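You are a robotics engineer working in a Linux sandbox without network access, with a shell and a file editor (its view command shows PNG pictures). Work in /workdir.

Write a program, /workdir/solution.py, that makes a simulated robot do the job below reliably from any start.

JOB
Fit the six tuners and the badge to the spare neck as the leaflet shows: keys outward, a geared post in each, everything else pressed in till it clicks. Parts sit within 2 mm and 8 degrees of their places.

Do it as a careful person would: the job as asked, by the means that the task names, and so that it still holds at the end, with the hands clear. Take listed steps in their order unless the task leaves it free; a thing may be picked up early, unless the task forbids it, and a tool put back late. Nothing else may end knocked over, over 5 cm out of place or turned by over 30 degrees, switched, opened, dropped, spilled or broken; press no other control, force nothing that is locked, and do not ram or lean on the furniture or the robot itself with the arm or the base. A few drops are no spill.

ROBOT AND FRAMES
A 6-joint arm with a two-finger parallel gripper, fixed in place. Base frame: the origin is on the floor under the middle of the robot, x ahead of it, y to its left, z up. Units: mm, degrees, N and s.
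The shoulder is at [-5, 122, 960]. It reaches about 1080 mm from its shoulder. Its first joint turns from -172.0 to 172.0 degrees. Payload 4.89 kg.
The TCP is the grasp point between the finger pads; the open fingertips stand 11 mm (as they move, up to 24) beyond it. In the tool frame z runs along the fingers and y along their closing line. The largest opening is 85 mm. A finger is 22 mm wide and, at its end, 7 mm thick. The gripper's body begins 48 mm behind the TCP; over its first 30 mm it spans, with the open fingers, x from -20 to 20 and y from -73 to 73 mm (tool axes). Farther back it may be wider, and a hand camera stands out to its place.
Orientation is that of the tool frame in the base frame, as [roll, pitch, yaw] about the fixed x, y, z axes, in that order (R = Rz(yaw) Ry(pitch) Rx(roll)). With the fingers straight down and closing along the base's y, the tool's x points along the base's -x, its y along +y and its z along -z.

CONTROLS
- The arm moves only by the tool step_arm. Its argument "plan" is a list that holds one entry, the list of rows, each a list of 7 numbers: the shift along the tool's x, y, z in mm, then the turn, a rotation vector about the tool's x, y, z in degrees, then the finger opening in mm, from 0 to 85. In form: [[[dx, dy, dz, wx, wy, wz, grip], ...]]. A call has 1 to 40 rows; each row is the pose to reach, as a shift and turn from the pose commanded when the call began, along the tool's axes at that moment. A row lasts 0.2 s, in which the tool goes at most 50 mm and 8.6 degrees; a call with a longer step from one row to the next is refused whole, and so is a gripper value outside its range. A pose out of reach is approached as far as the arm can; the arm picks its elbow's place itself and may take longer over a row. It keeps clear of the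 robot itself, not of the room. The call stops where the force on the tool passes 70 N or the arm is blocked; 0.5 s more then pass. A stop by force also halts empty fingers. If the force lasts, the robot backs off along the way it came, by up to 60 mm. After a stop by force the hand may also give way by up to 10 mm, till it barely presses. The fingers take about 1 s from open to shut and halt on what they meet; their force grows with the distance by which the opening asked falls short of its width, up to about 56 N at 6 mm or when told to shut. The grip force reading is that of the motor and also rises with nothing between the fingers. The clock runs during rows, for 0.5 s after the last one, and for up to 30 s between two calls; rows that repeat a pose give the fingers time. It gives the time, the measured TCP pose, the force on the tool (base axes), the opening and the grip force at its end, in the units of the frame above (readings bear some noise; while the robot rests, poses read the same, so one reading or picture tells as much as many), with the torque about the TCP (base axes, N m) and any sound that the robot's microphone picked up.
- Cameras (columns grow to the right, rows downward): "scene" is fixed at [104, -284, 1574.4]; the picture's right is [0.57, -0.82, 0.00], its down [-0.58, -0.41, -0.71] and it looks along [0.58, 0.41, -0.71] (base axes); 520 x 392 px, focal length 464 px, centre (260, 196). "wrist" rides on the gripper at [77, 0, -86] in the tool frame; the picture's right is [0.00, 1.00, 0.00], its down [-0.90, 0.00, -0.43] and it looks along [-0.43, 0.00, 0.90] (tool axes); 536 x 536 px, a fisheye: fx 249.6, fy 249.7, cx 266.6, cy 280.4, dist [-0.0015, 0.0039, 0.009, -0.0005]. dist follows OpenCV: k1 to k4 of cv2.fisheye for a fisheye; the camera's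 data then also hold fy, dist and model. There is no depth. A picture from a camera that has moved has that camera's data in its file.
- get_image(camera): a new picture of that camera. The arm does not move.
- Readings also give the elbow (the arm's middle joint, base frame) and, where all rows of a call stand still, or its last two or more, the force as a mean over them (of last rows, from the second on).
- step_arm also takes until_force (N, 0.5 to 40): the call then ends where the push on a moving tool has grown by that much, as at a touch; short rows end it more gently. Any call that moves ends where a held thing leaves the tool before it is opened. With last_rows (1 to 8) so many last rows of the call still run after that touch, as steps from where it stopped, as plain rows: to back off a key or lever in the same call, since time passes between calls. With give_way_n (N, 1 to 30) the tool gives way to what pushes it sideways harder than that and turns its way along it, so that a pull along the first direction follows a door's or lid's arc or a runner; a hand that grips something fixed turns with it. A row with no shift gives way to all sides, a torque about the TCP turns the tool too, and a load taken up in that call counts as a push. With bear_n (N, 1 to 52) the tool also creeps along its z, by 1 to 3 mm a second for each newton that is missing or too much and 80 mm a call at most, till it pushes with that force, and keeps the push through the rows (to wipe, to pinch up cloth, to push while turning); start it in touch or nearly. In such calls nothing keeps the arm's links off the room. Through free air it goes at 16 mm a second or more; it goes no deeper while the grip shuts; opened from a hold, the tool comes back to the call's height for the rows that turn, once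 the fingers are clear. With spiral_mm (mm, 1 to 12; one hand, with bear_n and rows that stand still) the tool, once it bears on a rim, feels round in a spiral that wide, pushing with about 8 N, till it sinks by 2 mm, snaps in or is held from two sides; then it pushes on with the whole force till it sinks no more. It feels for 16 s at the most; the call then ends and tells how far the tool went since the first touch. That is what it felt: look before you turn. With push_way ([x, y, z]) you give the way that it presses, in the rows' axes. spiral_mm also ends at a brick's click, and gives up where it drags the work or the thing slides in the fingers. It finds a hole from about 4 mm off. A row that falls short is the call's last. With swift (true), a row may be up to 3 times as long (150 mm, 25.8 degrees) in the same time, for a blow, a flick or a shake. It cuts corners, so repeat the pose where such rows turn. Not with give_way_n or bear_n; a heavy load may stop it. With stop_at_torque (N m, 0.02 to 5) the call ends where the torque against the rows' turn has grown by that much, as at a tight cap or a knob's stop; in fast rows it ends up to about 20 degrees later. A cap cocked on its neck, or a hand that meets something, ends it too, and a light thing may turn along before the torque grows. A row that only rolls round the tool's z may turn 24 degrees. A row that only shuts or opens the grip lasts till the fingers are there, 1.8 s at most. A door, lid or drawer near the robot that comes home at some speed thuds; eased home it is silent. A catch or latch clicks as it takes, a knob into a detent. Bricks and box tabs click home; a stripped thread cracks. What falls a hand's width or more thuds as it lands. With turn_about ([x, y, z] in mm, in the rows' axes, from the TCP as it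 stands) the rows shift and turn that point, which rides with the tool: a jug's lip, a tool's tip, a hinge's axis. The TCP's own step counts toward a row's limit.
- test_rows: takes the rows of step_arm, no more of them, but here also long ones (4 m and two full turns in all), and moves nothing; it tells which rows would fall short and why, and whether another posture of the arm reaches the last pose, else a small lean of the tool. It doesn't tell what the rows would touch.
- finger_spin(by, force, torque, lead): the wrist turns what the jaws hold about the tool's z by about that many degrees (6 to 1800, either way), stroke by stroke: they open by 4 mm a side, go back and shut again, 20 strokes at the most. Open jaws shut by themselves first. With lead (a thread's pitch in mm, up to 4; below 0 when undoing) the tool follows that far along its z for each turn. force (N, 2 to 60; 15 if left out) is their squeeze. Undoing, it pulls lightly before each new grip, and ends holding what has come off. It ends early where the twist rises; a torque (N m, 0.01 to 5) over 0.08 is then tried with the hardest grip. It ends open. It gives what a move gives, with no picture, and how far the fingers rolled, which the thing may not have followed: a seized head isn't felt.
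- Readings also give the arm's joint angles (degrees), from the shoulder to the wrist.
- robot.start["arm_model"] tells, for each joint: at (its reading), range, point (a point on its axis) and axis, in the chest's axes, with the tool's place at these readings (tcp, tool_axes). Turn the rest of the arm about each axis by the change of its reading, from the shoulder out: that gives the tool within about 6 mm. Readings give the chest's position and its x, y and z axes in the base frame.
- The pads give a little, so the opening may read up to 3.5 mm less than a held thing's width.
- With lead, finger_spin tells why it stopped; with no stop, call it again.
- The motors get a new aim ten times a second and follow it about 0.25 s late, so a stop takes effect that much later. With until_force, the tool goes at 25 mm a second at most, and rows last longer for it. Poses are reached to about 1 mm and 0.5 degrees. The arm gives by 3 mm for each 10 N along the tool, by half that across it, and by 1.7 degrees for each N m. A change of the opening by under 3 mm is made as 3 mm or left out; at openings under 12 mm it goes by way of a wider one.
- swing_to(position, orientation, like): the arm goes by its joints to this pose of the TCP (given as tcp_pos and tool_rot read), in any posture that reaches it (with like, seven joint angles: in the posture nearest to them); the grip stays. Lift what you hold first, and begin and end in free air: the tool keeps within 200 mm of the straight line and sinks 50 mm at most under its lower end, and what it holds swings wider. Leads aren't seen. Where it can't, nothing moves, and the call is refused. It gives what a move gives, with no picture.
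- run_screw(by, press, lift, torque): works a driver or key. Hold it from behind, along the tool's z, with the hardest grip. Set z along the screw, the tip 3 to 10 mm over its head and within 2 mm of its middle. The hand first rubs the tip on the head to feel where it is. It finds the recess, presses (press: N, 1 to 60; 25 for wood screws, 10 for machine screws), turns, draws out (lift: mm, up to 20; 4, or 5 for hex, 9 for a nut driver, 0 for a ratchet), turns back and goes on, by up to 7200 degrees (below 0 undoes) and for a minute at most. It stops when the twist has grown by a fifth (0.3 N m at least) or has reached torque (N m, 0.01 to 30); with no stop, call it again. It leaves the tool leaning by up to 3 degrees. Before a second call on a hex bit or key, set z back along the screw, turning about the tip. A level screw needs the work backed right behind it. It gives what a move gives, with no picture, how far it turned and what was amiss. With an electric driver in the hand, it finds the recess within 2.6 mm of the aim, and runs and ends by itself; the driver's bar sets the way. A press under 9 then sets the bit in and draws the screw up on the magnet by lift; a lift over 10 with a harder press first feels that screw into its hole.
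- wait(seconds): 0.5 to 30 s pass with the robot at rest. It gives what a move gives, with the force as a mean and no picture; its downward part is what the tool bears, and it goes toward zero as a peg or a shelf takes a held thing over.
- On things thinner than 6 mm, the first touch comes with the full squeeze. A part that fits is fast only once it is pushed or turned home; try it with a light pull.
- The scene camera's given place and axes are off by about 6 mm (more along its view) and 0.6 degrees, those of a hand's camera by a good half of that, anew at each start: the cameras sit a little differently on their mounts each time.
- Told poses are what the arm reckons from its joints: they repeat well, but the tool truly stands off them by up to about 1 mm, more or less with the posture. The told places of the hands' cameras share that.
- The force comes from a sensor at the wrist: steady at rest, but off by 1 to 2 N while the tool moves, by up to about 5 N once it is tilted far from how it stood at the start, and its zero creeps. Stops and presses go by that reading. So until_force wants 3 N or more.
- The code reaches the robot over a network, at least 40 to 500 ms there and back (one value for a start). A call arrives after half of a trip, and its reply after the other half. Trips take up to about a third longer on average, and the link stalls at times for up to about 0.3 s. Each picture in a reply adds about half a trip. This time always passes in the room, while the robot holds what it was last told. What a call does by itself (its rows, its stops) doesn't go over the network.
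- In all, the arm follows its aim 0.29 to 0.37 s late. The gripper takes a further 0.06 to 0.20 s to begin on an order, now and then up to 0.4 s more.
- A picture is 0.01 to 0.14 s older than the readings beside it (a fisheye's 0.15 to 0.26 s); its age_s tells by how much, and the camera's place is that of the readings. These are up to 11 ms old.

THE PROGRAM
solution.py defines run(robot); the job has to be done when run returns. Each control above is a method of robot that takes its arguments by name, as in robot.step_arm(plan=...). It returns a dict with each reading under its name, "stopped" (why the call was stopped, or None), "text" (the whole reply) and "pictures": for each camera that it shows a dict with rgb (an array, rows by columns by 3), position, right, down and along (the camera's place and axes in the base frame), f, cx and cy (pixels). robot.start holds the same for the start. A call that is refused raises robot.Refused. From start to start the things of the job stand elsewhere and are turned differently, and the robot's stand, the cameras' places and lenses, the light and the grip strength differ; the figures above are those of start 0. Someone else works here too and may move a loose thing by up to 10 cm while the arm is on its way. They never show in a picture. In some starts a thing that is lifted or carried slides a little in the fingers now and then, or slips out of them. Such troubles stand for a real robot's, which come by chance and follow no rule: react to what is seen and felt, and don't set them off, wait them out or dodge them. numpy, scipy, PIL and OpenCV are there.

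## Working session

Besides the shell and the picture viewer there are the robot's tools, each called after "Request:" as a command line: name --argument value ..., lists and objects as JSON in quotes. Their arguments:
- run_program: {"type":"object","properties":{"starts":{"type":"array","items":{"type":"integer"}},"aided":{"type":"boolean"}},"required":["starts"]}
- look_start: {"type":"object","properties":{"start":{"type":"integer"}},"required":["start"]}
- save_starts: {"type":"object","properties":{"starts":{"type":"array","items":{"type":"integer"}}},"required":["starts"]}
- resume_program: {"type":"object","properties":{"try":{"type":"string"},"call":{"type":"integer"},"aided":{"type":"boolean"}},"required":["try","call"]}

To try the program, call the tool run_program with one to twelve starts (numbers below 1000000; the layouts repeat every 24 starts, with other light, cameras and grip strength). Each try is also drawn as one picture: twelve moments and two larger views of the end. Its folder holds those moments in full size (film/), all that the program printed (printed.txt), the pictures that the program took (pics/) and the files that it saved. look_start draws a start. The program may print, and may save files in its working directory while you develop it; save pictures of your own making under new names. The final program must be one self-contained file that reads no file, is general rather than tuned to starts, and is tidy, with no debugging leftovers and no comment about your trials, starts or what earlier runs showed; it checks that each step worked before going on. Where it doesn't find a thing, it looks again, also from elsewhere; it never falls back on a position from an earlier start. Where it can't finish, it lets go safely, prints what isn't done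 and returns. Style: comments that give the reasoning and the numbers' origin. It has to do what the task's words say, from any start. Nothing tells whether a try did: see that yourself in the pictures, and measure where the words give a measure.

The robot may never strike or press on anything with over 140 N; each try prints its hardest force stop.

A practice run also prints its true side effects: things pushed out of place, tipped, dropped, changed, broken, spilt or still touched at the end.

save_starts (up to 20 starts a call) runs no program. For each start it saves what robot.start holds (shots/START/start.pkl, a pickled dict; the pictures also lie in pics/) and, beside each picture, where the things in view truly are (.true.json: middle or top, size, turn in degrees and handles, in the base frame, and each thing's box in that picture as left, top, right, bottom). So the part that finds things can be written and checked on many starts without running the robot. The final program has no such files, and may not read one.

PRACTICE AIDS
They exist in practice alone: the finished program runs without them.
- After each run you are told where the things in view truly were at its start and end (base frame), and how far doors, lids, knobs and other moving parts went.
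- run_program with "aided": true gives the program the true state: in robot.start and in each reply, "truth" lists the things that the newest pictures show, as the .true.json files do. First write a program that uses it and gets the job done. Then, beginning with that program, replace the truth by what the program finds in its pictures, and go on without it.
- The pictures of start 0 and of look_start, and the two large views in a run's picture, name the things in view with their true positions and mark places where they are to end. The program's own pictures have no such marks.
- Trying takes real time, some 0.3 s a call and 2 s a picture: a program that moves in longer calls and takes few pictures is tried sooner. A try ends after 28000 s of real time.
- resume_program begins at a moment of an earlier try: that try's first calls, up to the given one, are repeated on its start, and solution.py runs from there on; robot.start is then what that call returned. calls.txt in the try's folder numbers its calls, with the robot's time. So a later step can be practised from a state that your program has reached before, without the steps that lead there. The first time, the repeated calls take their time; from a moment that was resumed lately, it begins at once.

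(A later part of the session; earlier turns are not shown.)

```bash
cd /workdir; for s in 1 2 3 4; do tail -1 runs/012_start$s/dev.log; done; grep -n '!\|found\|search_for\|move_aside' runs/012_start3/dev.log | cut -c1-260 | head -30; grep -n -B12 -A14 'Setback' runs/012_start3/dev.log | cut -c1-220 | head -90
```

```text
 890  end
1013  end
 514  end
1150  end
3: 118   found <tr [-137.8   71.6   22.5] tilt 2 key -0 s0.54> <tr [-137.   321.7   23.3] tilt 2 key -0 s0.53> <tr [ -64.  -103.2   12. ] tilt 47 key 21 s0.52>
4: 118   found <ba [-232.4  184.7   10.5] tilt 20 key -86 s0.61> <ba [-225.5  -24.2   10.4] tilt 20 key -124 s0.55> <ba [-55.8 256.2  12.8] tilt 48 key -52 s0.52>
5: 118   found <po [ -70.7 -144.    22.9] tilt 0 key 90 s0.58> <po [ 97.2 -19.1  21.5] tilt 1 key 90 s0.54> <po [   1.  -329.7   23.2] tilt 1 key 90 s0.51> <po [-213.3 -136.6   22.9] tilt 1 key 90 s0.48> <po [-240.2 -279.    23.1] tilt 0 key 90 s0.46> <po [ 18
6: 118   found <ca [  71.8 -240.    23.1] tilt 0 key 90 s0.60> <ca [ -99.9 -246.4   23. ] tilt 0 key 90 s0.59> <ca [-142.8 -248.1   23. ] tilt 0 key 90 s0.56> <ca [  28.9 -241.9   23.2] tilt 0 key 90 s0.55> <ca [ -57.1 -244.5   23. ] tilt 0 key 90 s0.55> <ca [
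7: 118   found <ba [-61.6  -9.8   6.2] tilt 0 key 90 s0.56>
15: 164  >move_aside <badge [-59.   -9.2   9.2] tilt 48 key 101 s0.53> <plan 6.9 tilt 18>
58: 327   !bring Setback('the bass tuner is not in the fingers as it should be')
61: 329   >search_for <bass tuner [-232.2  185.5   52.7] tilt 20 key -86 s0.57>
62: 336    found <ba [-225.5  -24.2   10.4] tilt 20 key -124 s0.55> <ba [-55.8 256.2  12.8] tilt 48 key -52 s0.52>
80: 401   !bring Setback('the bass tuner is not in the fingers as it should be')
82: 403   >search_for <bass tuner [-56.3 256.8  57.1] tilt 47 key -53 s0.50>
83: 418    found <ba [-83.5 256.4   9. ] tilt 44 key -69 s0.56>
98: 514   !survey IndexError('index 0 is out of bounds for axis 0 with size 0')
99: 514  !fit IndexError('index 0 is out of bounds for axis 0 with size 0')
46- 285   <inspect <treble tuner [ -64.3 -102.8   13.1] tilt 48 key 21 s0.52>
47- 286    <grasp <plan 12.7 tilt 25>
48- 289    lastlook pic54 s0.54 moved [-0.   0.2  0. ] [-0.  -0.   0.1]
49- 298    regard pic55 s0.36 moved [-0.  -0.1 -0. ] [0.4 0.1 0.6] lean 30 truth-est [-1.1  0.   1.3] tilt 1 vs 0
50- 302    send#155 t302.3 {'until_force': 5} @[18.5 55.4 91.2] off [-0.3  0.  10.4] tilt 30 F [-0.5, 0.9, -1.1] w 17.1 [] the force on the tool changed by as much as w
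51- 306    send#156 t306.2 {'bear_n': 30, 'spiral_mm': 3} @[18.7 56.5 80.9] off [  0.2   1.1 -10.3] tilt 32 F [-2.6, 0.68, 7.13] w 17.1 ['heard: snap'] it sank and bears again, or is held from two 
52- 307    <let_go <treble tuner [39.  40.6 52.4] tilt 2 key -1 s0.36>
53- 308  >fit bass tuner @[-22.  -44.1  49. ]
54- 314   <inspect <bass tuner [-232.1  185.2    9.2] tilt 20 key -86 s0.57>
55- 318    <grasp <plan 6.6 tilt 20>
56- 322    lastlook pic59 s0.61 moved [0.1 0.4 0. ] [-0.  -0.   0.3]
57- 327    send#172 t334.7 {'until_force': 20} @[-234.4  197.8   85.1] off [ -0.3  -0.2 -35. ] tilt 20 F [0.1, 0.6, -0.7] w 0.0 [] the held thing left the tool; the commanded p
58: 327   !bring Setback('the bass tuner is not in the fingers as it should be')
59- 328    send#173 t336.2 {} @[-234.4  197.8   85.1] off [0. 0. 0.] tilt 20 F [0.03, 0.7, -0.99] w 26.7 ['heard: thud, thud, thud, thud'] 
60- 328   <let_go <bass tuner [-232.2  185.5   52.7] tilt 20 key -86 s0.57>
61- 329   >search_for <bass tuner [-232.2  185.5   52.7] tilt 20 key -86 s0.57>
62- 336    found <ba [-225.5  -24.2   10.4] tilt 20 key -124 s0.55> <ba [-55.8 256.2  12.8] tilt 48 key -52 s0.52>
63- 343   seated [62, 63, 64] False
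64- 348   <inspect <bass tuner [-225.6  -23.6    9.8] tilt 20 key -124 s0.56>
65- 349    <grasp <plan 6.9 tilt 20>
66- 353    lastlook pic68 s0.60 moved [0.4 0.2 0. ] [-0.   0.  -0.2]
67- 363    regard pic69 s0.51 moved [-0.3  0.  -0.3] [-0.   0.1 -0.6] lean 0 truth-est [ 0.9 -0.4  0.2] tilt 2 vs 0
68- 367    send#201 t382.1 {'until_force': 5} @[-21.7 -36.5  82.7] off [ 0.2 -0.3  2.4] tilt 1 F [-0.3, 0.3, 0.3] w 18.0 [] the force on the tool changed by as much as w
69- 373    send#202 t388.3 {'bear_n': 30, 'spiral_mm': 3} @[-22.7 -36.2  82. ] off [-1.   0.3 -0.7] tilt 2 F [-0.73, 0.8, 8.3] w 18.0 [] it sank and bears again, or is held from two 
70- 374    <let_go <bass tuner [-38.6 -48.   52.8] tilt 2 key -178 s0.51>
71- 376    seated [70] True
72- 376    >tamp bass tuner @[-22.  -44.1  49. ]
73- 379     send#208 t396.8 {'until_force': 5} @[-21.4 -44.   89.7] off [0.6 0.1 1.7] tilt 0 F [0.1, -0.2, 0.2] w 0.0 [] the force on the tool changed by as much as w
74- 381     send#209 t398.4 {'bear_n': 52} @[-21.4 -43.7  87.9] off [ 0.   0.3 -1.8] tilt 0 F [-9.37, -0.01, 31.62] w 0.0 ['heard: snap'] 
75- 383  >fit bass tuner @[-22.   0.  49.]
76- 391   <inspect <bass tuner [-55.7 256.3  12.8] tilt 47 key -53 s0.50>
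77- 392    <grasp <plan 11.0 tilt 18>
78- 396    lastlook pic74 s0.54 moved [-0.4  0.  -0. ] [-0.  -0.   0.4]
79- 401    send#224 t423.9 {'until_force': 20} @[-58.  281.5  82.8] off [  0.1   0.2 -32.7] tilt 18 F [0.0, 0.6, -0.7] w 0.0 [] the held thing left the tool; the commanded p
80: 401   !bring Setback('the bass tuner is not in the fingers as it should be')
81- 402   <let_go <bass tuner [-56.3 256.8  57.1] tilt 47 key -53 s0.50>
82- 403   >search_for <bass tuner [-56.3 256.8  57.1] tilt 47 key -53 s0.50>
83- 418    found <ba [-83.5 256.4   9. ] tilt 44 key -69 s0.56>
84- 426   seated [78, 79, 80] False
85- 431   <inspect <bass tuner [-83.2 256.4   9.1] tilt 46 key -69 s0.61>
86- 431    <grasp <plan 15.2 tilt 46>
87- 435    lastlook pic84 s0.49 moved [-0.9  0.5 -0. ] [-0.  -0.   1.9]
88- 446    regard pic85 s0.45 moved [ 0.1 -0.   0.1] [ 0.  -0.2  0.6] lean 0 truth-est [-1.1  0.1  0.6] tilt 1 vs 0
89- 449    send#255 t480.8 {'until_force': 5} @[-21.3  -7.2  86.5] off [0.6 0.7 2.9] tilt 0 F [-0.6, 0.5, 0.2] w 18.0 [] the force on the tool changed by as much as w
90- 455    send#256 t487.6 {'bear_n': 30, 'spiral_mm': 3} @[-22.4  -7.8  86. ] off [-1.1 -0.6 -0.5] tilt 2 F [-0.88, 0.94, 8.11] w 18.0 [] it sank and bears again, or is held from two 
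91- 456    <let_go <bass tuner [-38.7  -2.6  53.6] tilt 2 key -179 s0.45>
92- 458    seated [86] True
93- 458    >tamp bass tuner @[-22.   0.  49.]
94- 461     send#262 t496.3 {'until_force': 5} @[-21.3  -0.2  89.5] off [ 0.7 -0.2  1.5] tilt 0 F [0.1, 0.3, 0.3] w 0.0 [] the force on the tool changed by as much as w
```

```bash
cd /workdir && ls && wc -l src/*.py dev.py lib.py && cat src/10_base.py src/20_shapes.py src/25_things.py
```

```text
D.pkl
D2.pkl
FX.pkl
H.pkl
MF.pkl
__pycache__
cal0.py
dev.py
dev_survey.py
dev_x.py
exp0.py
fit0.py
fit1.py
fit2.py
geo.py
lib.py
mkcal.py
mount0a.npy
mount0b.npy
pics
runs
shots
solution.py
src
start0
t_a.py
t_fix.py
t_neck.py
t_parts.py
t_plan.py
v
   91 src/10_base.py
  189 src/20_shapes.py
  102 src/25_things.py
   97 src/30_view.py
  129 src/40_matching.py
  141 src/50_arm.py
   62 src/55_neck.py
  216 src/60_bench.py
  274 src/70_planning.py
  165 src/75_worker.py
  203 src/80_job.py
   83 dev.py
   53 lib.py
 1805 total
import copy
import dataclasses
import functools
import itertools

import cv2
import numpy as np
from scipy import ndimage
from scipy.linalg import block_diag
from scipy.optimize import least_squares
from scipy.spatial import ConvexHull
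from scipy.spatial.transform import Rotation

EX, EY, EZ = np.eye(3)


# ---------------------------------------------------------------- geometry
# Poses are 4 x 4 matrices; most helpers also take stacks of them.

def unit(v):
    v = np.asarray(v, float)
    return v / np.maximum(np.linalg.norm(v, axis=-1, keepdims=True), 1e-12)


def turn(vector):
    """Rotation matrix of a rotation vector in degrees."""
    return Rotation.from_rotvec(vector, degrees=True).as_matrix()


def turn_of(matrix):
    return Rotation.from_matrix(matrix).as_rotvec(degrees=True)


def angle(a, b):
    return np.degrees(np.arccos(np.clip((unit(a) * unit(b)).sum(-1), -1, 1)))


def swing(a, b):
    """The least rotation that takes direction a to direction b."""
    axis = np.cross(a, b)
    if np.linalg.norm(axis) < 1e-9:
        axis = np.cross(a, EX if abs(a[0]) < 0.5 else EY)
    return turn(unit(axis) * angle(a, b))


def pose(place=(0, 0, 0), axes=np.eye(3)):
    place, axes = np.asarray(place, float), np.asarray(axes, float)
    out = np.zeros(np.broadcast_shapes(place.shape[:-1], axes.shape[:-2]) + (4, 4))
    out[..., :3, :3], out[..., :3, 3], out[..., 3, 3] = axes, place, 1
    return out


def flat_pose(x, y, z, yaw=0.0):
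    return pose((x, y, z), turn(EZ * yaw))


def yaw_of(frame):
    return np.degrees(np.arctan2(frame[1, 0], frame[0, 0]))


def inverse(frame):
    axes = np.swapaxes(frame[..., :3, :3], -1, -2)
    return pose(-(axes @ frame[..., :3, 3:])[..., 0], axes)


def carry(frame, points):
    """Points given in a frame (or in each of a stack of frames), as seen from outside."""
    points = np.asarray(points, float)
    if frame.ndim == 2:
        return points @ frame[:3, :3].T + frame[:3, 3]
    return points @ np.swapaxes(frame[..., :3, :3], -1, -2) + frame[..., None, :3, 3]


def shifted(frame, by):
    out = frame.copy()
    out[..., :3, 3] += by
    return out


def nudged(frame, step):
    """The frame shifted by step[:3] (mm) and turned about its origin by step[3:] (degrees)."""
    return pose(frame[:3, 3] + step[:3], turn(step[3:]) @ frame[:3, :3])


def tool_pose(place, yaw=0.0, tilt=0.0):
    """Fingers down, the camera behind them as seen along yaw, the tips swung ahead by tilt."""
    return pose(place, turn(EZ * yaw) @ turn(-EY * tilt) @ np.diag([-1.0, 1.0, -1.0]))


def lattice(*axes):
    return np.stack(np.meshgrid(*axes, indexing="ij"), -1).reshape(-1, len(axes)).astype(float)


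# ---------------------------------------------------------------- shapes

class Solid:
    """A disc (section: radius) or convex polygon (section: corners), drawn out along a frame's z."""

    def __init__(self, section, low, high, frame=np.eye(4)):
        self.low, self.high, self.frame, self.back = low, high, frame, inverse(frame)
        self.round = np.isscalar(section)
        if self.round:
            self.radius = section
        else:
            corners = np.array(section, float)
            hull = ConvexHull(corners)
            self.corners, self.planes = corners[hull.vertices], hull.equations

    def placed(self, frame):
        moved = copy.copy(self)
        moved.frame = frame @ self.frame
        moved.back = inverse(moved.frame)
        return moved

    def distance(self, points):
        """Signed distance, never too large."""
        p = carry(self.back, points)
        side = (np.hypot(p[..., 0], p[..., 1]) - self.radius if self.round
                else (p[..., :2] @ self.planes[:, :2].T + self.planes[:, 2]).max(-1))
        end = np.maximum(self.low - p[..., 2], p[..., 2] - self.high)
        return np.where((side > 0) & (end > 0), np.hypot(side, end), np.maximum(side, end))

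    def hides(self, points, eye, skin=0.2):
        """Whether the lines from the points to the eye pass through it, deeper than the skin."""
        p = carry(self.back, points)
        ray = carry(self.back, eye) - p + 1e-7
        a, b = (self.low + skin - p[:, 2]) / ray[:, 2], (self.high - skin - p[:, 2]) / ray[:, 2]
        enter, leave = np.maximum(np.minimum(a, b), 0), np.minimum(np.maximum(a, b), 1)
        if self.round:
            square = (ray[:, :2] ** 2).sum(1)
            middle = -(p[:, :2] * ray[:, :2]).sum(1) / square
            half = middle ** 2 - ((p[:, :2] ** 2).sum(1) - (self.radius - skin) ** 2) / square
            half = np.sqrt(np.maximum(half, 0))
            return np.maximum(enter, middle - half) < np.minimum(leave, middle + half)
        rate = ray[:, :2] @ self.planes[:, :2].T
        cross = -(p[:, :2] @ self.planes[:, :2].T + self.planes[:, 2] + skin) / rate
        return (np.maximum(enter, np.where(rate < 0, cross, 0).max(1))
                < np.minimum(leave, np.where(rate > 0, cross, 1).min(1)))

    def rim(self, spacing):
        """Points round the section, with their tangents."""
        if self.round:
            around = np.linspace(0, 2 * np.pi, max(int(6.3 * self.radius / spacing), 8), endpoint=False)
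            spokes = np.c_[np.cos(around), np.sin(around), 0 * around]
            return self.radius * spokes, np.cross(EZ, spokes)
        corners = np.c_[self.corners, np.zeros(len(self.corners))]
        sides = [line(a, b, spacing) for a, b in zip(corners, np.roll(corners, -1, 0))]
        return [np.vstack(column) for column in zip(*sides)]

    def edges(self, eye, spacing):
        """Points on its edges and, if it is round, on its outline from the eye, with tangents."""
        points, tangents = self.rim(spacing)
        pieces = [(points + EZ * z, tangents) for z in {self.low, self.high}]
        if self.high > self.low:
            if self.round:
                x, y, _ = carry(self.back, eye)
                off = np.arccos(min(self.radius / max(np.hypot(x, y), 1e-9), 1))
                sides = np.arctan2(y, x) + np.array([off, -off])
                feet = self.radius * np.c_[np.cos(sides), np.sin(sides)]
            else:
                feet = self.corners
            pieces += [line((*foot, self.low), (*foot, self.high), spacing) for foot in feet]
        points, tangents = (np.vstack(column) for column in zip(*pieces))
        return carry(self.frame, points), tangents @ self.frame[:3, :3].T

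    def surface(self, spacing):
        """Points all over it, the corners among them."""
        rim = self.rim(spacing)[0]
        if not self.round:
            rim = np.vstack([rim, np.c_[self.corners, np.zeros(len(self.corners))]])
        levels = np.linspace(self.low, self.high, int(np.ceil((self.high - self.low) / spacing)) + 1)
        spans = [np.arange(a + spacing * 0.7, b, spacing) for a, b in zip(rim.min(0)[:2], rim.max(0)[:2])]
        ends = carry(self.frame, lattice(*spans, [self.low, self.high]))
        return np.vstack([carry(self.frame, rim + EZ * z) for z in levels] + [ends[self.distance(ends) < 0.01]])


def line(start, end, spacing):
    start, end = np.array(start, float), np.array(end, float)
    count = max(round(np.linalg.norm(end - start) / spacing), 1)
    share = (np.arange(count)[:, None] + 0.5) / count
    return start + share * (end - start), np.tile(unit(end - start), (count, 1))


class Stroke:
    """A straight edge on its own."""

    def __init__(self, start, end):
        self.ends = start, end

    def edges(self, eye, spacing):
        return line(*self.ends, spacing)


def rod(radius, low, high, x=0.0, y=0.0):
    return Solid(radius, low, high, pose((x, y, 0)))


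def ring(radius, z, x=0.0, y=0.0):
    return rod(radius, z, z, x, y)


def box(xs, ys, zs):
    return Solid(lattice(xs, ys), *zs)


def side_profile(corners, low, high):
    """A polygon in (y, z), drawn out along x."""
    return Solid(corners, low, high, pose(axes=np.array([EY, EZ, EX]).T))


def leaning_profile(corners, low, high):
    """A polygon in (z, x), drawn out along y."""
    return Solid(corners, low, high, pose(axes=np.array([EZ, EX, EY]).T))


def mirrored(corners):
    return [(side * x, y) for x, y in corners for side in (1, -1)]


class Shape:
    """Solids, and marks such as the rims of holes. Unseen solids only take up room."""

    def __init__(self, solids, marks=(), spacing=1.6, unseen=()):
        self.drawn, self.solids = [*solids, *marks], [*solids, *unseen]
        self.spacing = spacing

    def distance(self, points):
        return np.min([solid.distance(points) for solid in self.solids], 0)

    def hides(self, points, eye):
        return np.any([solid.hides(points, eye) for solid in self.solids], 0)

    def outline(self, eye):
        """Points on the edges that an eye at this place sees, with their tangents."""
        points, tangents = (np.vstack(column) for column in
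                            zip(*(solid.edges(eye, self.spacing) for solid in self.drawn)))
        shown = ~self.hides(points, eye) & (abs((tangents * unit(eye - points)).sum(1)) < 0.95)
        return points[shown], tangents[shown]

    def surface(self):
        points = np.vstack([solid.surface(1.5 * self.spacing) for solid in self.solids])
        return points[self.distance(points) > -0.01]

    def hull(self):
        return self.surface[ConvexHull(self.surface).vertices]

    def bounds(self):
        return np.array([self.surface.min(0), self.surface.max(0)])

    @property
    def middle(self):
        return self.bounds.mean(0)


def fingertip(opening):
    """How far the tips stand beyond the TCP: they swing on links 57.5 mm long."""
    return np.sqrt(57.5 ** 2 - (opening / 2 - 5.7) ** 2) - 33


@functools.cache
def hand(opening):
    """The gripper and camera in the tool frame: the given sizes, and outlines taken from pictures."""
    gap, tip = opening / 2, fingertip(opening)
    fingers, links = [], []
    for side in (1, -1):
        def profile(corners, half):
            return side_profile([(side * y, z) for y, z in corners], -half, half)

        fingers += [profile(lattice([gap, gap + 7], [tip - 38, tip]), 11),
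                    profile([(gap + 7, tip - 3), (gap + 13, tip - 8), (gap + 15, tip - 38), (gap + 7, tip - 38)], 7.5)]
        links += [profile([(gap, tip - 38), (gap + 15, tip - 30), (gap + 32, tip - 45), (gap + 30, tip - 58),
                           (gap, tip - 50)], 14),
                  profile([(gap + 2, tip - 41), (gap + 16, tip - 44), (min(gap + 36, 73), tip - 58), (73, -66),
                           (70, -85), (4, -85), (4, -60)], 20)]
    body = [box((-20, 20), (-38, 38), (-80, -48)), rod(43, -200, -75), box((-56, -28), (-28, 28), (-150, -78)),
            box((30, 104), (-22, 22), (-135, -90)), box((62, 104), (-22, 22), (-90, -77))]
    return Shape(fingers, spacing=2.0), Shape(links, spacing=5.0), Shape(body, spacing=8.0)


# ---------------------------------------------------------------- the things of the job
# All sizes were measured in close pictures from several sides.

class Kind(Shape):
    """A kind of part. Its z is the axis it is fitted along; z = 0 is the face that rests on its seat.

    wall is the round wall to grip (radius, low, high) and lead how far the part travels inside
    its seat. ups tells which of its directions points up in each way it can lie on a level face.
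    Only a keyed part has a right way round.
    """

    def __init__(self, name, count, solids, marks, wall, lead, ups, keyed=False):
        super().__init__(solids, marks)
        self.name, self.count, self.wall, self.lead = name, count, wall, lead
        self.ups, self.keyed = unit(ups), keyed

    def lying(self, up):
        """Its frames all the way round with this direction up, on z = 0, the middle over the origin."""
        # 7.5 degrees move no point of a part by more than twice the blur of an edge.
        yaws = np.arange(0, 360, 7.5 if self.keyed or abs(up[2]) < 0.999 else 360)
        axes = turn(EZ * yaws[:, None]) @ swing(up, EZ)
        places = -axes @ self.middle
        places[:, 2] = -(self.hull @ up).min()
        return pose(places, axes)


def tuner(name, side):
    """The key points along y. A bass tuner (side 1) has its barrel at -x and its locating tab at +x."""
    barrel = pose((-11.5 * side, 0, 5), turn(-90 * EX))
    key = [(x - 11.5 * side, y) for x, y in mirrored([(3.9, 25.5), (10.8, 33.3), (6.85, 42.9)])]
    solids = [rod(9.1, 0, 14.7), rod(4.8, -9.7, 0), Solid(4, -6.5, 17.4, barrel), Solid(2, 17.4, 25.5, barrel),
              Solid(key, 2.25, 7.75), rod(3.6, 0, 2.5, 12.1 * side, -4), rod(1.3, -4, 0, 12.1 * side, -4)]
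    # The faces of its convex hull on which it balances.
    ups = np.array([(0.33, -0.14, 0.93), (0.72, 0.13, 0.68), (0.07, -0.27, 0.96), (-0.69, -0.35, 0.64),
                    (-0.88, -0.34, -0.33), (0.03, -0.18, -0.98), (0.17, 0.98, 0)]) * (side, 1, 1)
    return Kind(name, 3, solids, [ring(6.8, 14.7)], (9.1, 0, 14.7), 10, ups, keyed=True)


TREBLE, BASS = tuner("treble tuner", -1), tuner("bass tuner", 1)
POST = Kind("post", 6, [rod(6.5, 0, 9), rod(3, -36, 0)], [], (6.4, 0, 9), 36, [EZ, (1, 0, 0.09), -EZ])
CAP = Kind("cap", 6, [rod(11.2, -5, 3)], [ring(9.2, -5)], (11.2, -5, 3), 5, [EZ, -EZ, EX])
BADGE = Kind("badge", 1, [rod(11, 0, 8), rod(5.8, -6, 0)], [ring(7.3, 8)], (11, 0, 8), 6,
             [EZ, (0.74, 0, 0.67), -EZ, EX])
KINDS = TREBLE, BASS, POST, CAP, BADGE  # in the leaflet's order

# The neck's frame: on the bench, under the middle of the six bores, x away from the robot, y to the heel.
HEAD_TOP = 49
BORES = lattice([22, -22], [-44.1, 0, 44.1], [HEAD_TOP])
BADGE_HOLE = np.array([0, -83.1, HEAD_TOP])
NECK_OUTLINE = [(0, -108), (25, -100), (43, -84), (39, 0), (41, 66), (22, 95), (28, 535)]  # half width, y
HEAD_HOLES = Shape([], [ring(4.7, z, x, y) for x, y, z in BORES] + [ring(6, HEAD_TOP, *BADGE_HOLE[:2])]
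                   + [ring(1.55, z, x - 4 * np.sign(x), y + 12) for x, y, z in BORES],
                   spacing=1.3, unseen=[box((-40, 40), (-90, 60), (40, 48))])
# The head on its prop, the half-round back, and the two clamps that hold it off the bench.
NECK = Shape([Solid(mirrored(NECK_OUTLINE[:6]), 33, HEAD_TOP), box((-20, 20), (-105, -70), (0, 34))]
             + [leaning_profile([(z, x * half) for x, z in mirrored([(1, 18), (1, 32), (0.8, 41), (0.45, 47)])], *ys)
                for half, ys in ((24, (80, 210)), (25.5, (210, 330)), (27, (330, 440)), (29, (440, 537)))]
             + [solid for y in (150, 420) for solid in
                (box((-45, 45), (y - 18, y + 18), (0, 20)), box((-44, 44), (y - 10, y + 10), (45, 53)),
                 rod(4.5, 0, 56, -36, y), rod(4.5, 0, 56, 36, y))], spacing=4.0)


class Holder(Shape):
    """A loose wooden holder; sockets tells where each kind of part may stand in it."""

    def __init__(self, solids, marks, sockets, unseen=()):
        super().__init__(solids, marks, 3.0, unseen)
        self.sockets = sockets


TRAY_HOLES = lattice([0], np.arange(-125, 126, 50), [20])
RACK_ROW = np.arange(-107.5, 108, 43)
TRAY = Holder([box((-48, 48), (-155, 155), (0, 20))], [ring(4.75, z, x, y) for x, y, z in TRAY_HOLES],
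              {TREBLE: TRAY_HOLES, BASS: TRAY_HOLES})
RACK = Holder([box((-130, 130), (7, 48), (0, 40)), box((-130, 130), (-48, 7), (0, 11))],
              [ring(3.3, 40, x, 28) for x in RACK_ROW],
              {POST: lattice(RACK_ROW, [28], [40]), CAP: lattice(RACK_ROW, [-24.5], [24])})
BLOCK = Holder([box((-22.5, 22.5), (-22.5, 22.5), (0, 14))], [ring(6, 14)], {BADGE: np.array([[0.0, 0, 14]])})
# The leaflet is an A3 tent card. It is found by its foot, the only part that every view shows.
LEAFLET = Shape([], [Stroke((0, -211, 0), (0, 211, 0))] + [Stroke((0, y, 0), (28, y, 60)) for y in (-211, 211)],
                4.0, [leaning_profile([(0, 0), (272, 127), (0, 218)], -211, 211)])
# What the hand must stay out of: the bench itself, the drum sampler with its leads and its sign
# beside the neck's tip, the walls behind and to the left, and the cupboard in that corner.
BENCH_TOP = box((-268, 425), (-1000, 690), (-40, 0))
SURROUNDINGS = Shape([
    box((-42, 104), (-700, -422), (0, 80)), box((128, 312), (-700, -271), (0, 4)),
    leaning_profile([(76, 124), (70, 134), (338, 294), (345, 280)], -700, -271), box((128, 312), (-700, -335), (0, 80)),
    box((440, 600), (-1000, 900), (-700, 1500)), box((-1500, 600), (685, 900), (-700, 1500)),
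    box((-1500, -415), (490, 900), (-700, 1500))], spacing=60.0)


def seats(kind):
    """Where the parts of a kind belong, in the neck's frame. The keys point outward."""
    if kind is BADGE:
        return [pose(BADGE_HOLE)]
    if kind.keyed:
        side = 1 if kind is TREBLE else -1
        return [flat_pose(*bore, -90 * side) for bore in BORES if bore[0] * side > 0]
    # A post's gear lies on the cup's floor, a cap on its rim.
    return [pose(bore + EZ * (5.7 if kind is POST else 14.9)) for bore in BORES]
```

```bash
cd /workdir && cat src/30_view.py src/40_matching.py src/50_arm.py
```

```text
# ---------------------------------------------------------------- pictures

WAYS = 8
FAINT = 0.08  # log contrast per pixel that counts as half an edge; grain and noise give about 0.03


def sample(image, pixels):
    """Bilinear values of an image at an array of (column, row) places; 0 outside."""
    flat = np.asarray(pixels, np.float32).reshape(-1, 2)
    count = len(flat)
    # cv2.remap wants a map of under 32767 on each side.
    width = 4096 if count > 4096 else max(count, 1)
    grid = np.zeros((max(-(-count // width), 1) * width, 2), np.float32)
    grid[:count] = flat
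    values = cv2.remap(image, grid.reshape(-1, width, 2), None, cv2.INTER_LINEAR)
    return values.reshape((-1,) + image.shape[2:])[:count].reshape(np.shape(pixels)[:-1] + image.shape[2:])


class View:
    """One picture, with its camera's pose (x right, y down, z along the view)."""

    def __init__(self, picture, camera=None, tool=None, opening=85.0):
        self.rgb = np.asarray(picture["rgb"])[..., :3]
        self.focal = np.array([picture["f"], picture.get("fy", picture["f"])], float)
        self.centre = np.array([picture["cx"], picture["cy"]], float)
        self.dist = np.array(picture["dist"]) if picture.get("model") == "fisheye" else None
        self.camera = told_camera(picture) if camera is None else camera
        self.tool, self.opening = tool, opening
        # Logarithms make contrasts the same in sun and in shade; the offset
        # keeps the grain of dark pixels from looking like edges.
        self.log = cv2.GaussianBlur(np.log(self.rgb.astype(np.float32) + 20), (0, 0), 0.7)

    @property
    def eye(self):
        return self.camera[:3, 3]

    def project(self, points, camera=None):
        camera = self.camera if camera is None else camera
        local = (np.asarray(points, float) - camera[:3, 3]) @ camera[:3, :3]
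        if self.dist is None:
            scale = 1 / np.maximum(local[..., 2], 1e-3)
        else:
            radius = np.maximum(np.hypot(local[..., 0], local[..., 1]), 1e-9)
            theta = np.minimum(np.arctan2(radius, local[..., 2]), 1.8)
            scale = theta * np.polyval([*self.dist[::-1], 1], theta ** 2) / radius
        return self.centre + self.focal * local[..., :2] * scale[..., None]

    def usable(self):
        """1 where the picture shows the room, 0 behind the hand and outside the lens's circle."""
        mask = np.zeros(self.rgb.shape[:2], np.uint8)
        mask[3:-3, 3:-3] = 1
        if self.tool is not None:
            mask *= np.hypot(*(np.indices(mask.shape)[::-1].T - self.centre).T) < 1.14 * self.focal[0]
            fingers, links, body = hand(round(self.opening))
            for solid in fingers.solids + links.solids + body.solids[:1]:
                pixels = self.project(carry(self.tool, solid.surface(8.0)))
                cv2.fillConvexPoly(mask, cv2.convexHull(np.rint(pixels).astype(np.int32)), 0)
        return cv2.erode(mask, np.ones((5, 5), np.uint8))

    def shows(self, points):
        return sample(self.usable, self.project(points)) > 0

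    def edges(self):
        """Per pixel, the squared contrast as a vector at twice the angle of the edge's normal."""
        x, y = (cv2.Sobel(self.log, -1, *way, ksize=1) / 2 for way in ((1, 0), (0, 1)))
        return np.dstack([(x * x - y * y).sum(2), 2 * (x * y).sum(2)])

    def layers(self):
        """How clearly an edge runs each of WAYS ways, in bytes. Clutter that runs all ways cancels."""
        size = np.hypot(self.edges[..., 0], self.edges[..., 1]) + 1e-9
        ways = np.arange(WAYS) * 2 * np.pi / WAYS
        along = np.maximum(self.edges @ np.float32([np.cos(ways), np.sin(ways)]) / size[..., None], 0) ** 2
        layers = cv2.dilate(along * (size / (size + FAINT ** 2) * self.usable)[..., None], np.ones((3, 3)))
        layers -= 0.7 * cv2.blur(layers.mean(2), (9, 9))[..., None]
        return np.uint8(np.clip(100 + 150 * layers, 0, 255))

    def busy(self):
        """How densely strong edges run in more than one way, as they do on a tuner."""
        size = np.hypot(self.edges[..., 0], self.edges[..., 1])[..., None]
        weight = self.usable[..., None] / (size + 4 * FAINT ** 2)
        mean = cv2.GaussianBlur(np.dstack([size, self.edges]) * weight, (0, 0), 6)
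        return mean[..., 0] - np.hypot(mean[..., 1], mean[..., 2])

    def redness(self):
        """Crimson is well over 0, gold under 0, wood and grey near 0, in warm or cold light."""
        return self.log[..., 0] - 2 * self.log[..., 1] + self.log[..., 2]


def told_camera(picture):
    axes = np.array([picture["right"], picture["down"], picture["along"]], float).T
    return pose(picture["position"], Rotation.from_matrix(axes).as_matrix())


# ---------------------------------------------------------------- matching shapes to pictures
# Polished brass and chrome mirror the room, so colours tell little. Their edges stay put.

def spread(count):
    """Evenly spread directions (a Fibonacci spiral on the sphere)."""
    z = 1 - (2 * np.arange(count) + 1) / count
    around = np.arange(count) * np.pi * (3 - 5 ** 0.5)
    return np.c_[np.sqrt(1 - z * z) * np.cos(around), np.sqrt(1 - z * z) * np.sin(around), z]


SIGHTS = spread(600)
LEVEL = 8, 8, 0.1, 0.01, 0.01, 5  # the slack of a thing that stands flat on the bench


@functools.cache
def sketch(shape, sight):
    """A fixed number of outline points and tangents, as seen from one of SIGHTS."""
    points, tangents = shape.outline(shape.middle + 250 * SIGHTS[sight])
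    return np.hstack([points, tangents])[np.linspace(0, len(points) - 1, 110).astype(int)]


def normals_in(view, points, tangents):
    pixels = view.project(points)
    along = unit(view.project(points + 0.05 * tangents) - pixels)
    return pixels, along[..., ::-1] * (1, -1)


def search(shape, frames, views, reach, step=1.3):
    """Score each frame at all level shifts up to reach. Returns (score, frame) for each.

    A picture is laid out on the level plane through the shape, where a shift of the shape is
    nearly a shift of its outline. So one outline serves for all shifts.
    """
    cells = int(np.ceil(reach / step))
    span = 2 * cells + 1
    total = np.zeros((len(frames), span, span), np.float32)
    for view in views:
        toward = carry(inverse(frames), view.eye[None])[:, 0] - shape.middle
        drawn = np.array([sketch(shape, sight) for sight in (toward @ SIGHTS.T).argmax(1)])
        points = carry(frames, drawn[..., :3])
        normals = normals_in(view, points, drawn[..., 3:] @ np.swapaxes(frames[:, :3, :3], 1, 2))[1]
        ways = np.rint(np.arctan2(normals[..., 1], normals[..., 0]) * WAYS / np.pi).astype(int) % WAYS
        rays, level = points - view.eye, np.median(points[..., 2])
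        spots = view.eye[:2] + rays[..., :2] * (level - view.eye[2]) / np.minimum(rays[..., 2:], -30)
        spots = np.rint(spots / step).astype(int)
        low, high = spots.min((0, 1)), spots.max((0, 1))
        xs, ys = (np.arange(a - cells, b + cells + 1) * step for a, b in zip(low, high))
        pixels = view.project(lattice(xs, ys, [level])).reshape(len(xs), len(ys), 2)
        pixels = np.clip(pixels, 0, np.array(view.rgb.shape[1::-1]) - 1)
        plane = np.ascontiguousarray(np.moveaxis(sample(view.layers, pixels), 2, 0))
        windows = np.lib.stride_tricks.sliding_window_view(plane, (span, span), (1, 2))
        spots -= low
        for k in range(0, len(frames), 100):
            batch = slice(k, k + 100)
            total[batch] += windows[ways[batch], spots[batch, :, 0], spots[batch, :, 1]].sum(1, dtype=np.uint16)
    total = total.reshape(len(frames), -1)
    shifts = (np.c_[np.unravel_index(total.argmax(1), (span, span))] - cells) * step
    scores = (total.max(1) / (len(views) * drawn.shape[1]) - 100) / 150
    return scores, shifted(frames, np.c_[shifts, np.zeros(len(frames))])


def hidden(points, eye, hiders):
    """Whether each point is behind one of these (shape, frame) pairs."""
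    behind = np.zeros(np.shape(points)[:-1], bool)
    for shape, frame in hiders:
        back = inverse(frame)
        behind |= shape.hides(carry(back, points).reshape(-1, 3), carry(back, eye)).reshape(behind.shape)
    return behind


def measure(shape, frame, view, reach, hiders):
    """Look for an edge within reach pixels across each outline point that should be in sight.

    Returns the points, how their pixels move across the edge per mm, the edges' offsets in
    pixels, the edges' strengths from 0 to 1, and how many pixels of outline each point stands for.
    """
    points, tangents = shape.outline(carry(inverse(frame), view.eye))
    points, tangents = carry(frame, points), tangents @ frame[:3, :3].T
    shown = view.shows(points) & ~hidden(points, view.eye, hiders)
    points, tangents = points[shown], tangents[shown]
    pixels, normals = normals_in(view, points, tangents)
    lengths = np.linalg.norm(view.project(points + shape.spacing * tangents) - pixels, axis=1)
    rates = ((view.project(points[:, None] + 0.1 * np.eye(3)) - pixels[:, None]) * normals[:, None]).sum(2) * 10
    steps = np.arange(-np.ceil(reach) - 1, np.ceil(reach) + 1.5)
    edges = sample(view.edges, pixels[:, None] + steps[:, None] * normals[:, None])
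    double = np.c_[normals[:, 0] ** 2 - normals[:, 1] ** 2, 2 * normals.prod(1)]
    contrast = np.sqrt(np.maximum((edges * double[:, None]).sum(2), 0))
    before, here, after = contrast[:, :-2], contrast[:, 1:-1], contrast[:, 2:]
    offsets = steps[1:-1] + np.clip((after - before) / np.maximum(2 * (2 * here - before - after), 1e-6), -0.5, 0.5)
    strengths = ((here >= before) & (here > after)) * here ** 2 / (here ** 2 + FAINT ** 2)
    best = np.arange(len(points)), (strengths * np.exp(-(offsets / reach) ** 2)).argmax(1)
    return points, rates, offsets[best], strengths[best], lengths


def support(shape, frame, views, hiders=()):
    """Pixels of outline that lie on edges, beyond the fifth that chance gives.

    Unlike a share, it also tells a shaft that is drawn too short from the true one.
    """
    found = [measure(shape, frame, view, 1.5, hiders) for view in views]
    return sum(lengths @ (strengths / (1 + offsets ** 4) - 0.2) for _, _, offsets, strengths, lengths in found)


def swivelled(kind, frame, turns):
    """The frame turned about the middle of the part's round wall by each of these rotation vectors."""
    pivot = carry(frame, np.mean(kind.wall[1:]) * EZ)
    return pose(pivot, turn(turns)) @ shifted(frame, -pivot)


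def refine(shape, frame, views, reaches=(3, 3, 2, 2, 1.5), hiders=(), slack=(5, 5, 5, 10, 10, 10), axes=np.eye(6)):
    """Draw the shape's outline onto the edges by Gauss-Newton steps. Returns (score, frame).

    slack is how far the first guess may be off, in mm and degrees along and about these axes.
    The score is the share of the outline that lies on edges.
    """
    prior = axes @ np.diag(1 / np.square(slack, dtype=float)) @ axes.T
    frame, moved = frame @ pose(shape.middle), np.zeros(6)
    for reach in (*reaches, None):
        found = [measure(shape, frame @ pose(-shape.middle), view, reach or 1.5, hiders) for view in views]
        points, rates, offsets, strengths, _ = (np.concatenate(column) for column in zip(*found))
        if reach is None:
            score = (strengths / (1 + offsets ** 4)).sum() / (len(points) + 10)
            return score, frame @ pose(-shape.middle)
        slopes = np.c_[rates, np.radians(np.cross(points - frame[:3, 3], rates))]
        weighted = slopes.T * strengths / (1 + (offsets / (0.5 * reach)) ** 2)
        step = np.linalg.solve(weighted @ slopes + prior, weighted @ offsets - prior @ moved)
        frame, moved = nudged(frame, step), moved + step


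# ---------------------------------------------------------------- the arm

class Linkage:
    """Closed-form inverse kinematics, with the lengths read from the robot's own model."""

    def __init__(self, start):
        model = start["arm_model"]
        chest = pose(start["chest position"], np.array(start["chest axes"], float).T)
        turning = [i for i, axis in enumerate(model["axis"]) if np.any(axis)]
        base, shoulder, elbow, wrist1, wrist2, _ = carry(chest, np.array(model["point"])[turning])
        across = chest[:3, :3] @ model["axis"][turning[1]]
        tcp = carry(chest, model["tcp"])
        along = chest[:3, :3] @ model["tool_axes"][2]
        self.base = np.array([base[0], base[1], shoulder[2]])
        self.upper = np.linalg.norm(np.cross(elbow - shoulder, across))
        self.fore = np.linalg.norm(np.cross(wrist1 - elbow, across))
        self.side = (wrist2 - base) @ across
        self.hand = (tcp - wrist2) @ along
        self.link = np.linalg.norm(tcp - self.hand * along - wrist2)
        self.limits = np.array(model["range"], float)[turning]

    def wrist(self, place, along):
        """The wrist's centre, the first joint's angle, and the shoulder's and fifth joint's axes."""
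        centre = place - self.hand * along
        offset = centre - self.base
        first = np.arctan2(offset[..., 1], offset[..., 0]) - np.arcsin(
            np.clip(self.side / np.hypot(offset[..., 0], offset[..., 1]), -1, 1))
        across = np.stack([-np.sin(first), np.cos(first), 0 * first], -1)
        return centre, first, across, unit(np.cross(along, across))

    def solve(self, tools):
        """Joint angles (elbow up), whether they are in range, and points along the links."""
        x, along = tools[..., :3, 0], tools[..., :3, 2]
        centre, first, across, fifth = self.wrist(tools[..., :3, 3], along)
        out = np.cross(across, EZ)
        wrist2 = centre - self.link * fifth
        ahead, up = ((wrist2 - self.base) * out).sum(-1), wrist2[..., 2] - self.base[2]
        bend = np.arccos(np.clip((ahead ** 2 + up ** 2 - self.upper ** 2 - self.fore ** 2)
                                 / (2 * self.upper * self.fore), -1, 1))
        lean = np.arctan2(ahead, up) - np.arctan2(self.fore * np.sin(bend),
                                                  self.upper + self.fore * np.cos(bend))
        fourth = lean + bend + np.arctan2(fifth[..., 2], (fifth * out).sum(-1))
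        roll = np.arctan2((np.cross(x, fifth) * along).sum(-1), -(x * fifth).sum(-1))
        joints = np.degrees(np.stack(
            [first, lean, bend, fourth, np.radians(angle(along, across)), roll], -1))
        # Spare travel for corrections; a nearly straight elbow or wrist cannot follow them.
        fine = ((joints > self.limits[:, 0] + 6) & (joints < self.limits[:, 1] - 6)).all(-1)
        fine &= (joints[..., 2] > 16) & (abs(joints[..., 4] - 90) < 65)
        elbow = self.base + self.upper * (np.sin(lean)[..., None] * out + np.cos(lean)[..., None] * EZ)
        wrist1 = wrist2 - self.side * across
        links = np.stack([centre, centre - 35 * along, centre + 50 * along, wrist2, wrist2 - 35 * fifth,
                          wrist1, wrist1 - 25 * across]
                         + [wrist1 + (elbow - wrist1) * k for k in (0.2, 0.4, 0.6, 0.8, 1.0)], -2)
        return joints, fine, links

    def path(self, start, goal, pace):
        """Poses along the straight line to goal, at most pace mm and 8 degrees apart.

        The last joint's angle is interpolated, so the hand never tries to turn through its stop.
        """
        rolls = [self.solve(tool)[0][5] for tool in (start, goal)]
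        tilt = turn_of(swing(start[:3, 2], goal[:3, 2]))
        count = max(int(np.ceil(np.linalg.norm(goal[:3, 3] - start[:3, 3]) / pace)), 1)
        while True:
            share = np.arange(count + 1)[:, None] / count
            place = start[:3, 3] + share * (goal[:3, 3] - start[:3, 3])
            along = turn(share * tilt) @ start[:3, 2]
            fifth = self.wrist(place, along)[3]
            roll = np.radians(rolls[0] + share * (rolls[1] - rolls[0]))
            x = -fifth * np.cos(roll) - np.cross(along, fifth) * np.sin(roll)
            tools = pose(place, np.stack([x, np.cross(along, x), along], -1))
            steps = turn_of((inverse(tools[:-1]) @ tools[1:])[:, :3, :3])
            if np.linalg.norm(steps, axis=1).max() <= 8:
                return tools[1:]
            count += 1


class Arm:
    """The robot's controls in terms of base-frame poses."""

    def __init__(self, robot):
        self.robot = robot
        self.linkage = Linkage(robot.start)
        self.reading = robot.start
        self.aim = self.tool
        self.opening = float(np.clip(self.width, 0, 85))
        self.mount = inverse(self.tool) @ told_camera(robot.start["pictures"]["wrist"])
        self.snaps = 0

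    @property
    def tool(self):
        return pose(self.reading["tcp_pos"],
                    Rotation.from_euler("xyz", self.reading["tool_rot"], degrees=True).as_matrix())

    @property
    def width(self):
        return self.reading["grip_width"]

    def send(self, tools, **options):
        """One call through these poses. Returns why it stopped early, or None."""
        steps = inverse(self.aim) @ np.asarray(tools)
        rows = np.c_[steps[:, :3, 3], turn_of(steps[:, :3, :3]), np.full(len(steps), self.opening)]
        self.reading = self.robot.step_arm(plan=[rows.tolist()], **options)
        self.snaps += any(line.startswith("heard") and ("snap" in line or "click" in line)
                          for line in self.reading["text"].splitlines())
        stopped = self.reading["stopped"]
        # Rows count from the commanded pose, which is not told. After a stop it is near the
        # measured one; else drawing it half way there averages out the 0.5 mm of scatter.
        place = self.tool[:3, 3]
        if not (stopped or options):
            place = (place + tools[-1][:3, 3]) / 2
        self.aim = pose(place, self.tool[:3, :3])
        return stopped

    def move(self, *goals, pace=40.0, **options):
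        """Go through the goals on straight lines. Returns why it stopped early, or None."""
        tools, start = [], self.aim
        for goal in goals:
            tools.extend(self.linkage.path(start, goal, pace))
            start = goal
        # The arm lags by up to 0.37 s; with the repeated row it is at rest for a picture.
        tools.append(tools[-1])
        while tools:
            # A rotation vector is only clear under half a turn.
            turns = np.linalg.norm(turn_of(self.aim[:3, :3].T @ np.array(tools)[:40, :3, :3]), axis=1)
            count = int(np.argmax(turns > 165)) or len(turns)
            stopped = self.send(tools[:count], **options)
            if stopped:
                return stopped
            tools = tools[count:]
        return None

    def grip(self, opening):
        self.opening = float(opening)
        return self.send([self.aim] * 2)

    def look(self):
        picture = self.robot.get_image(camera="wrist")["pictures"]["wrist"]
        return View(picture, self.tool @ self.mount, self.tool, self.width)
```

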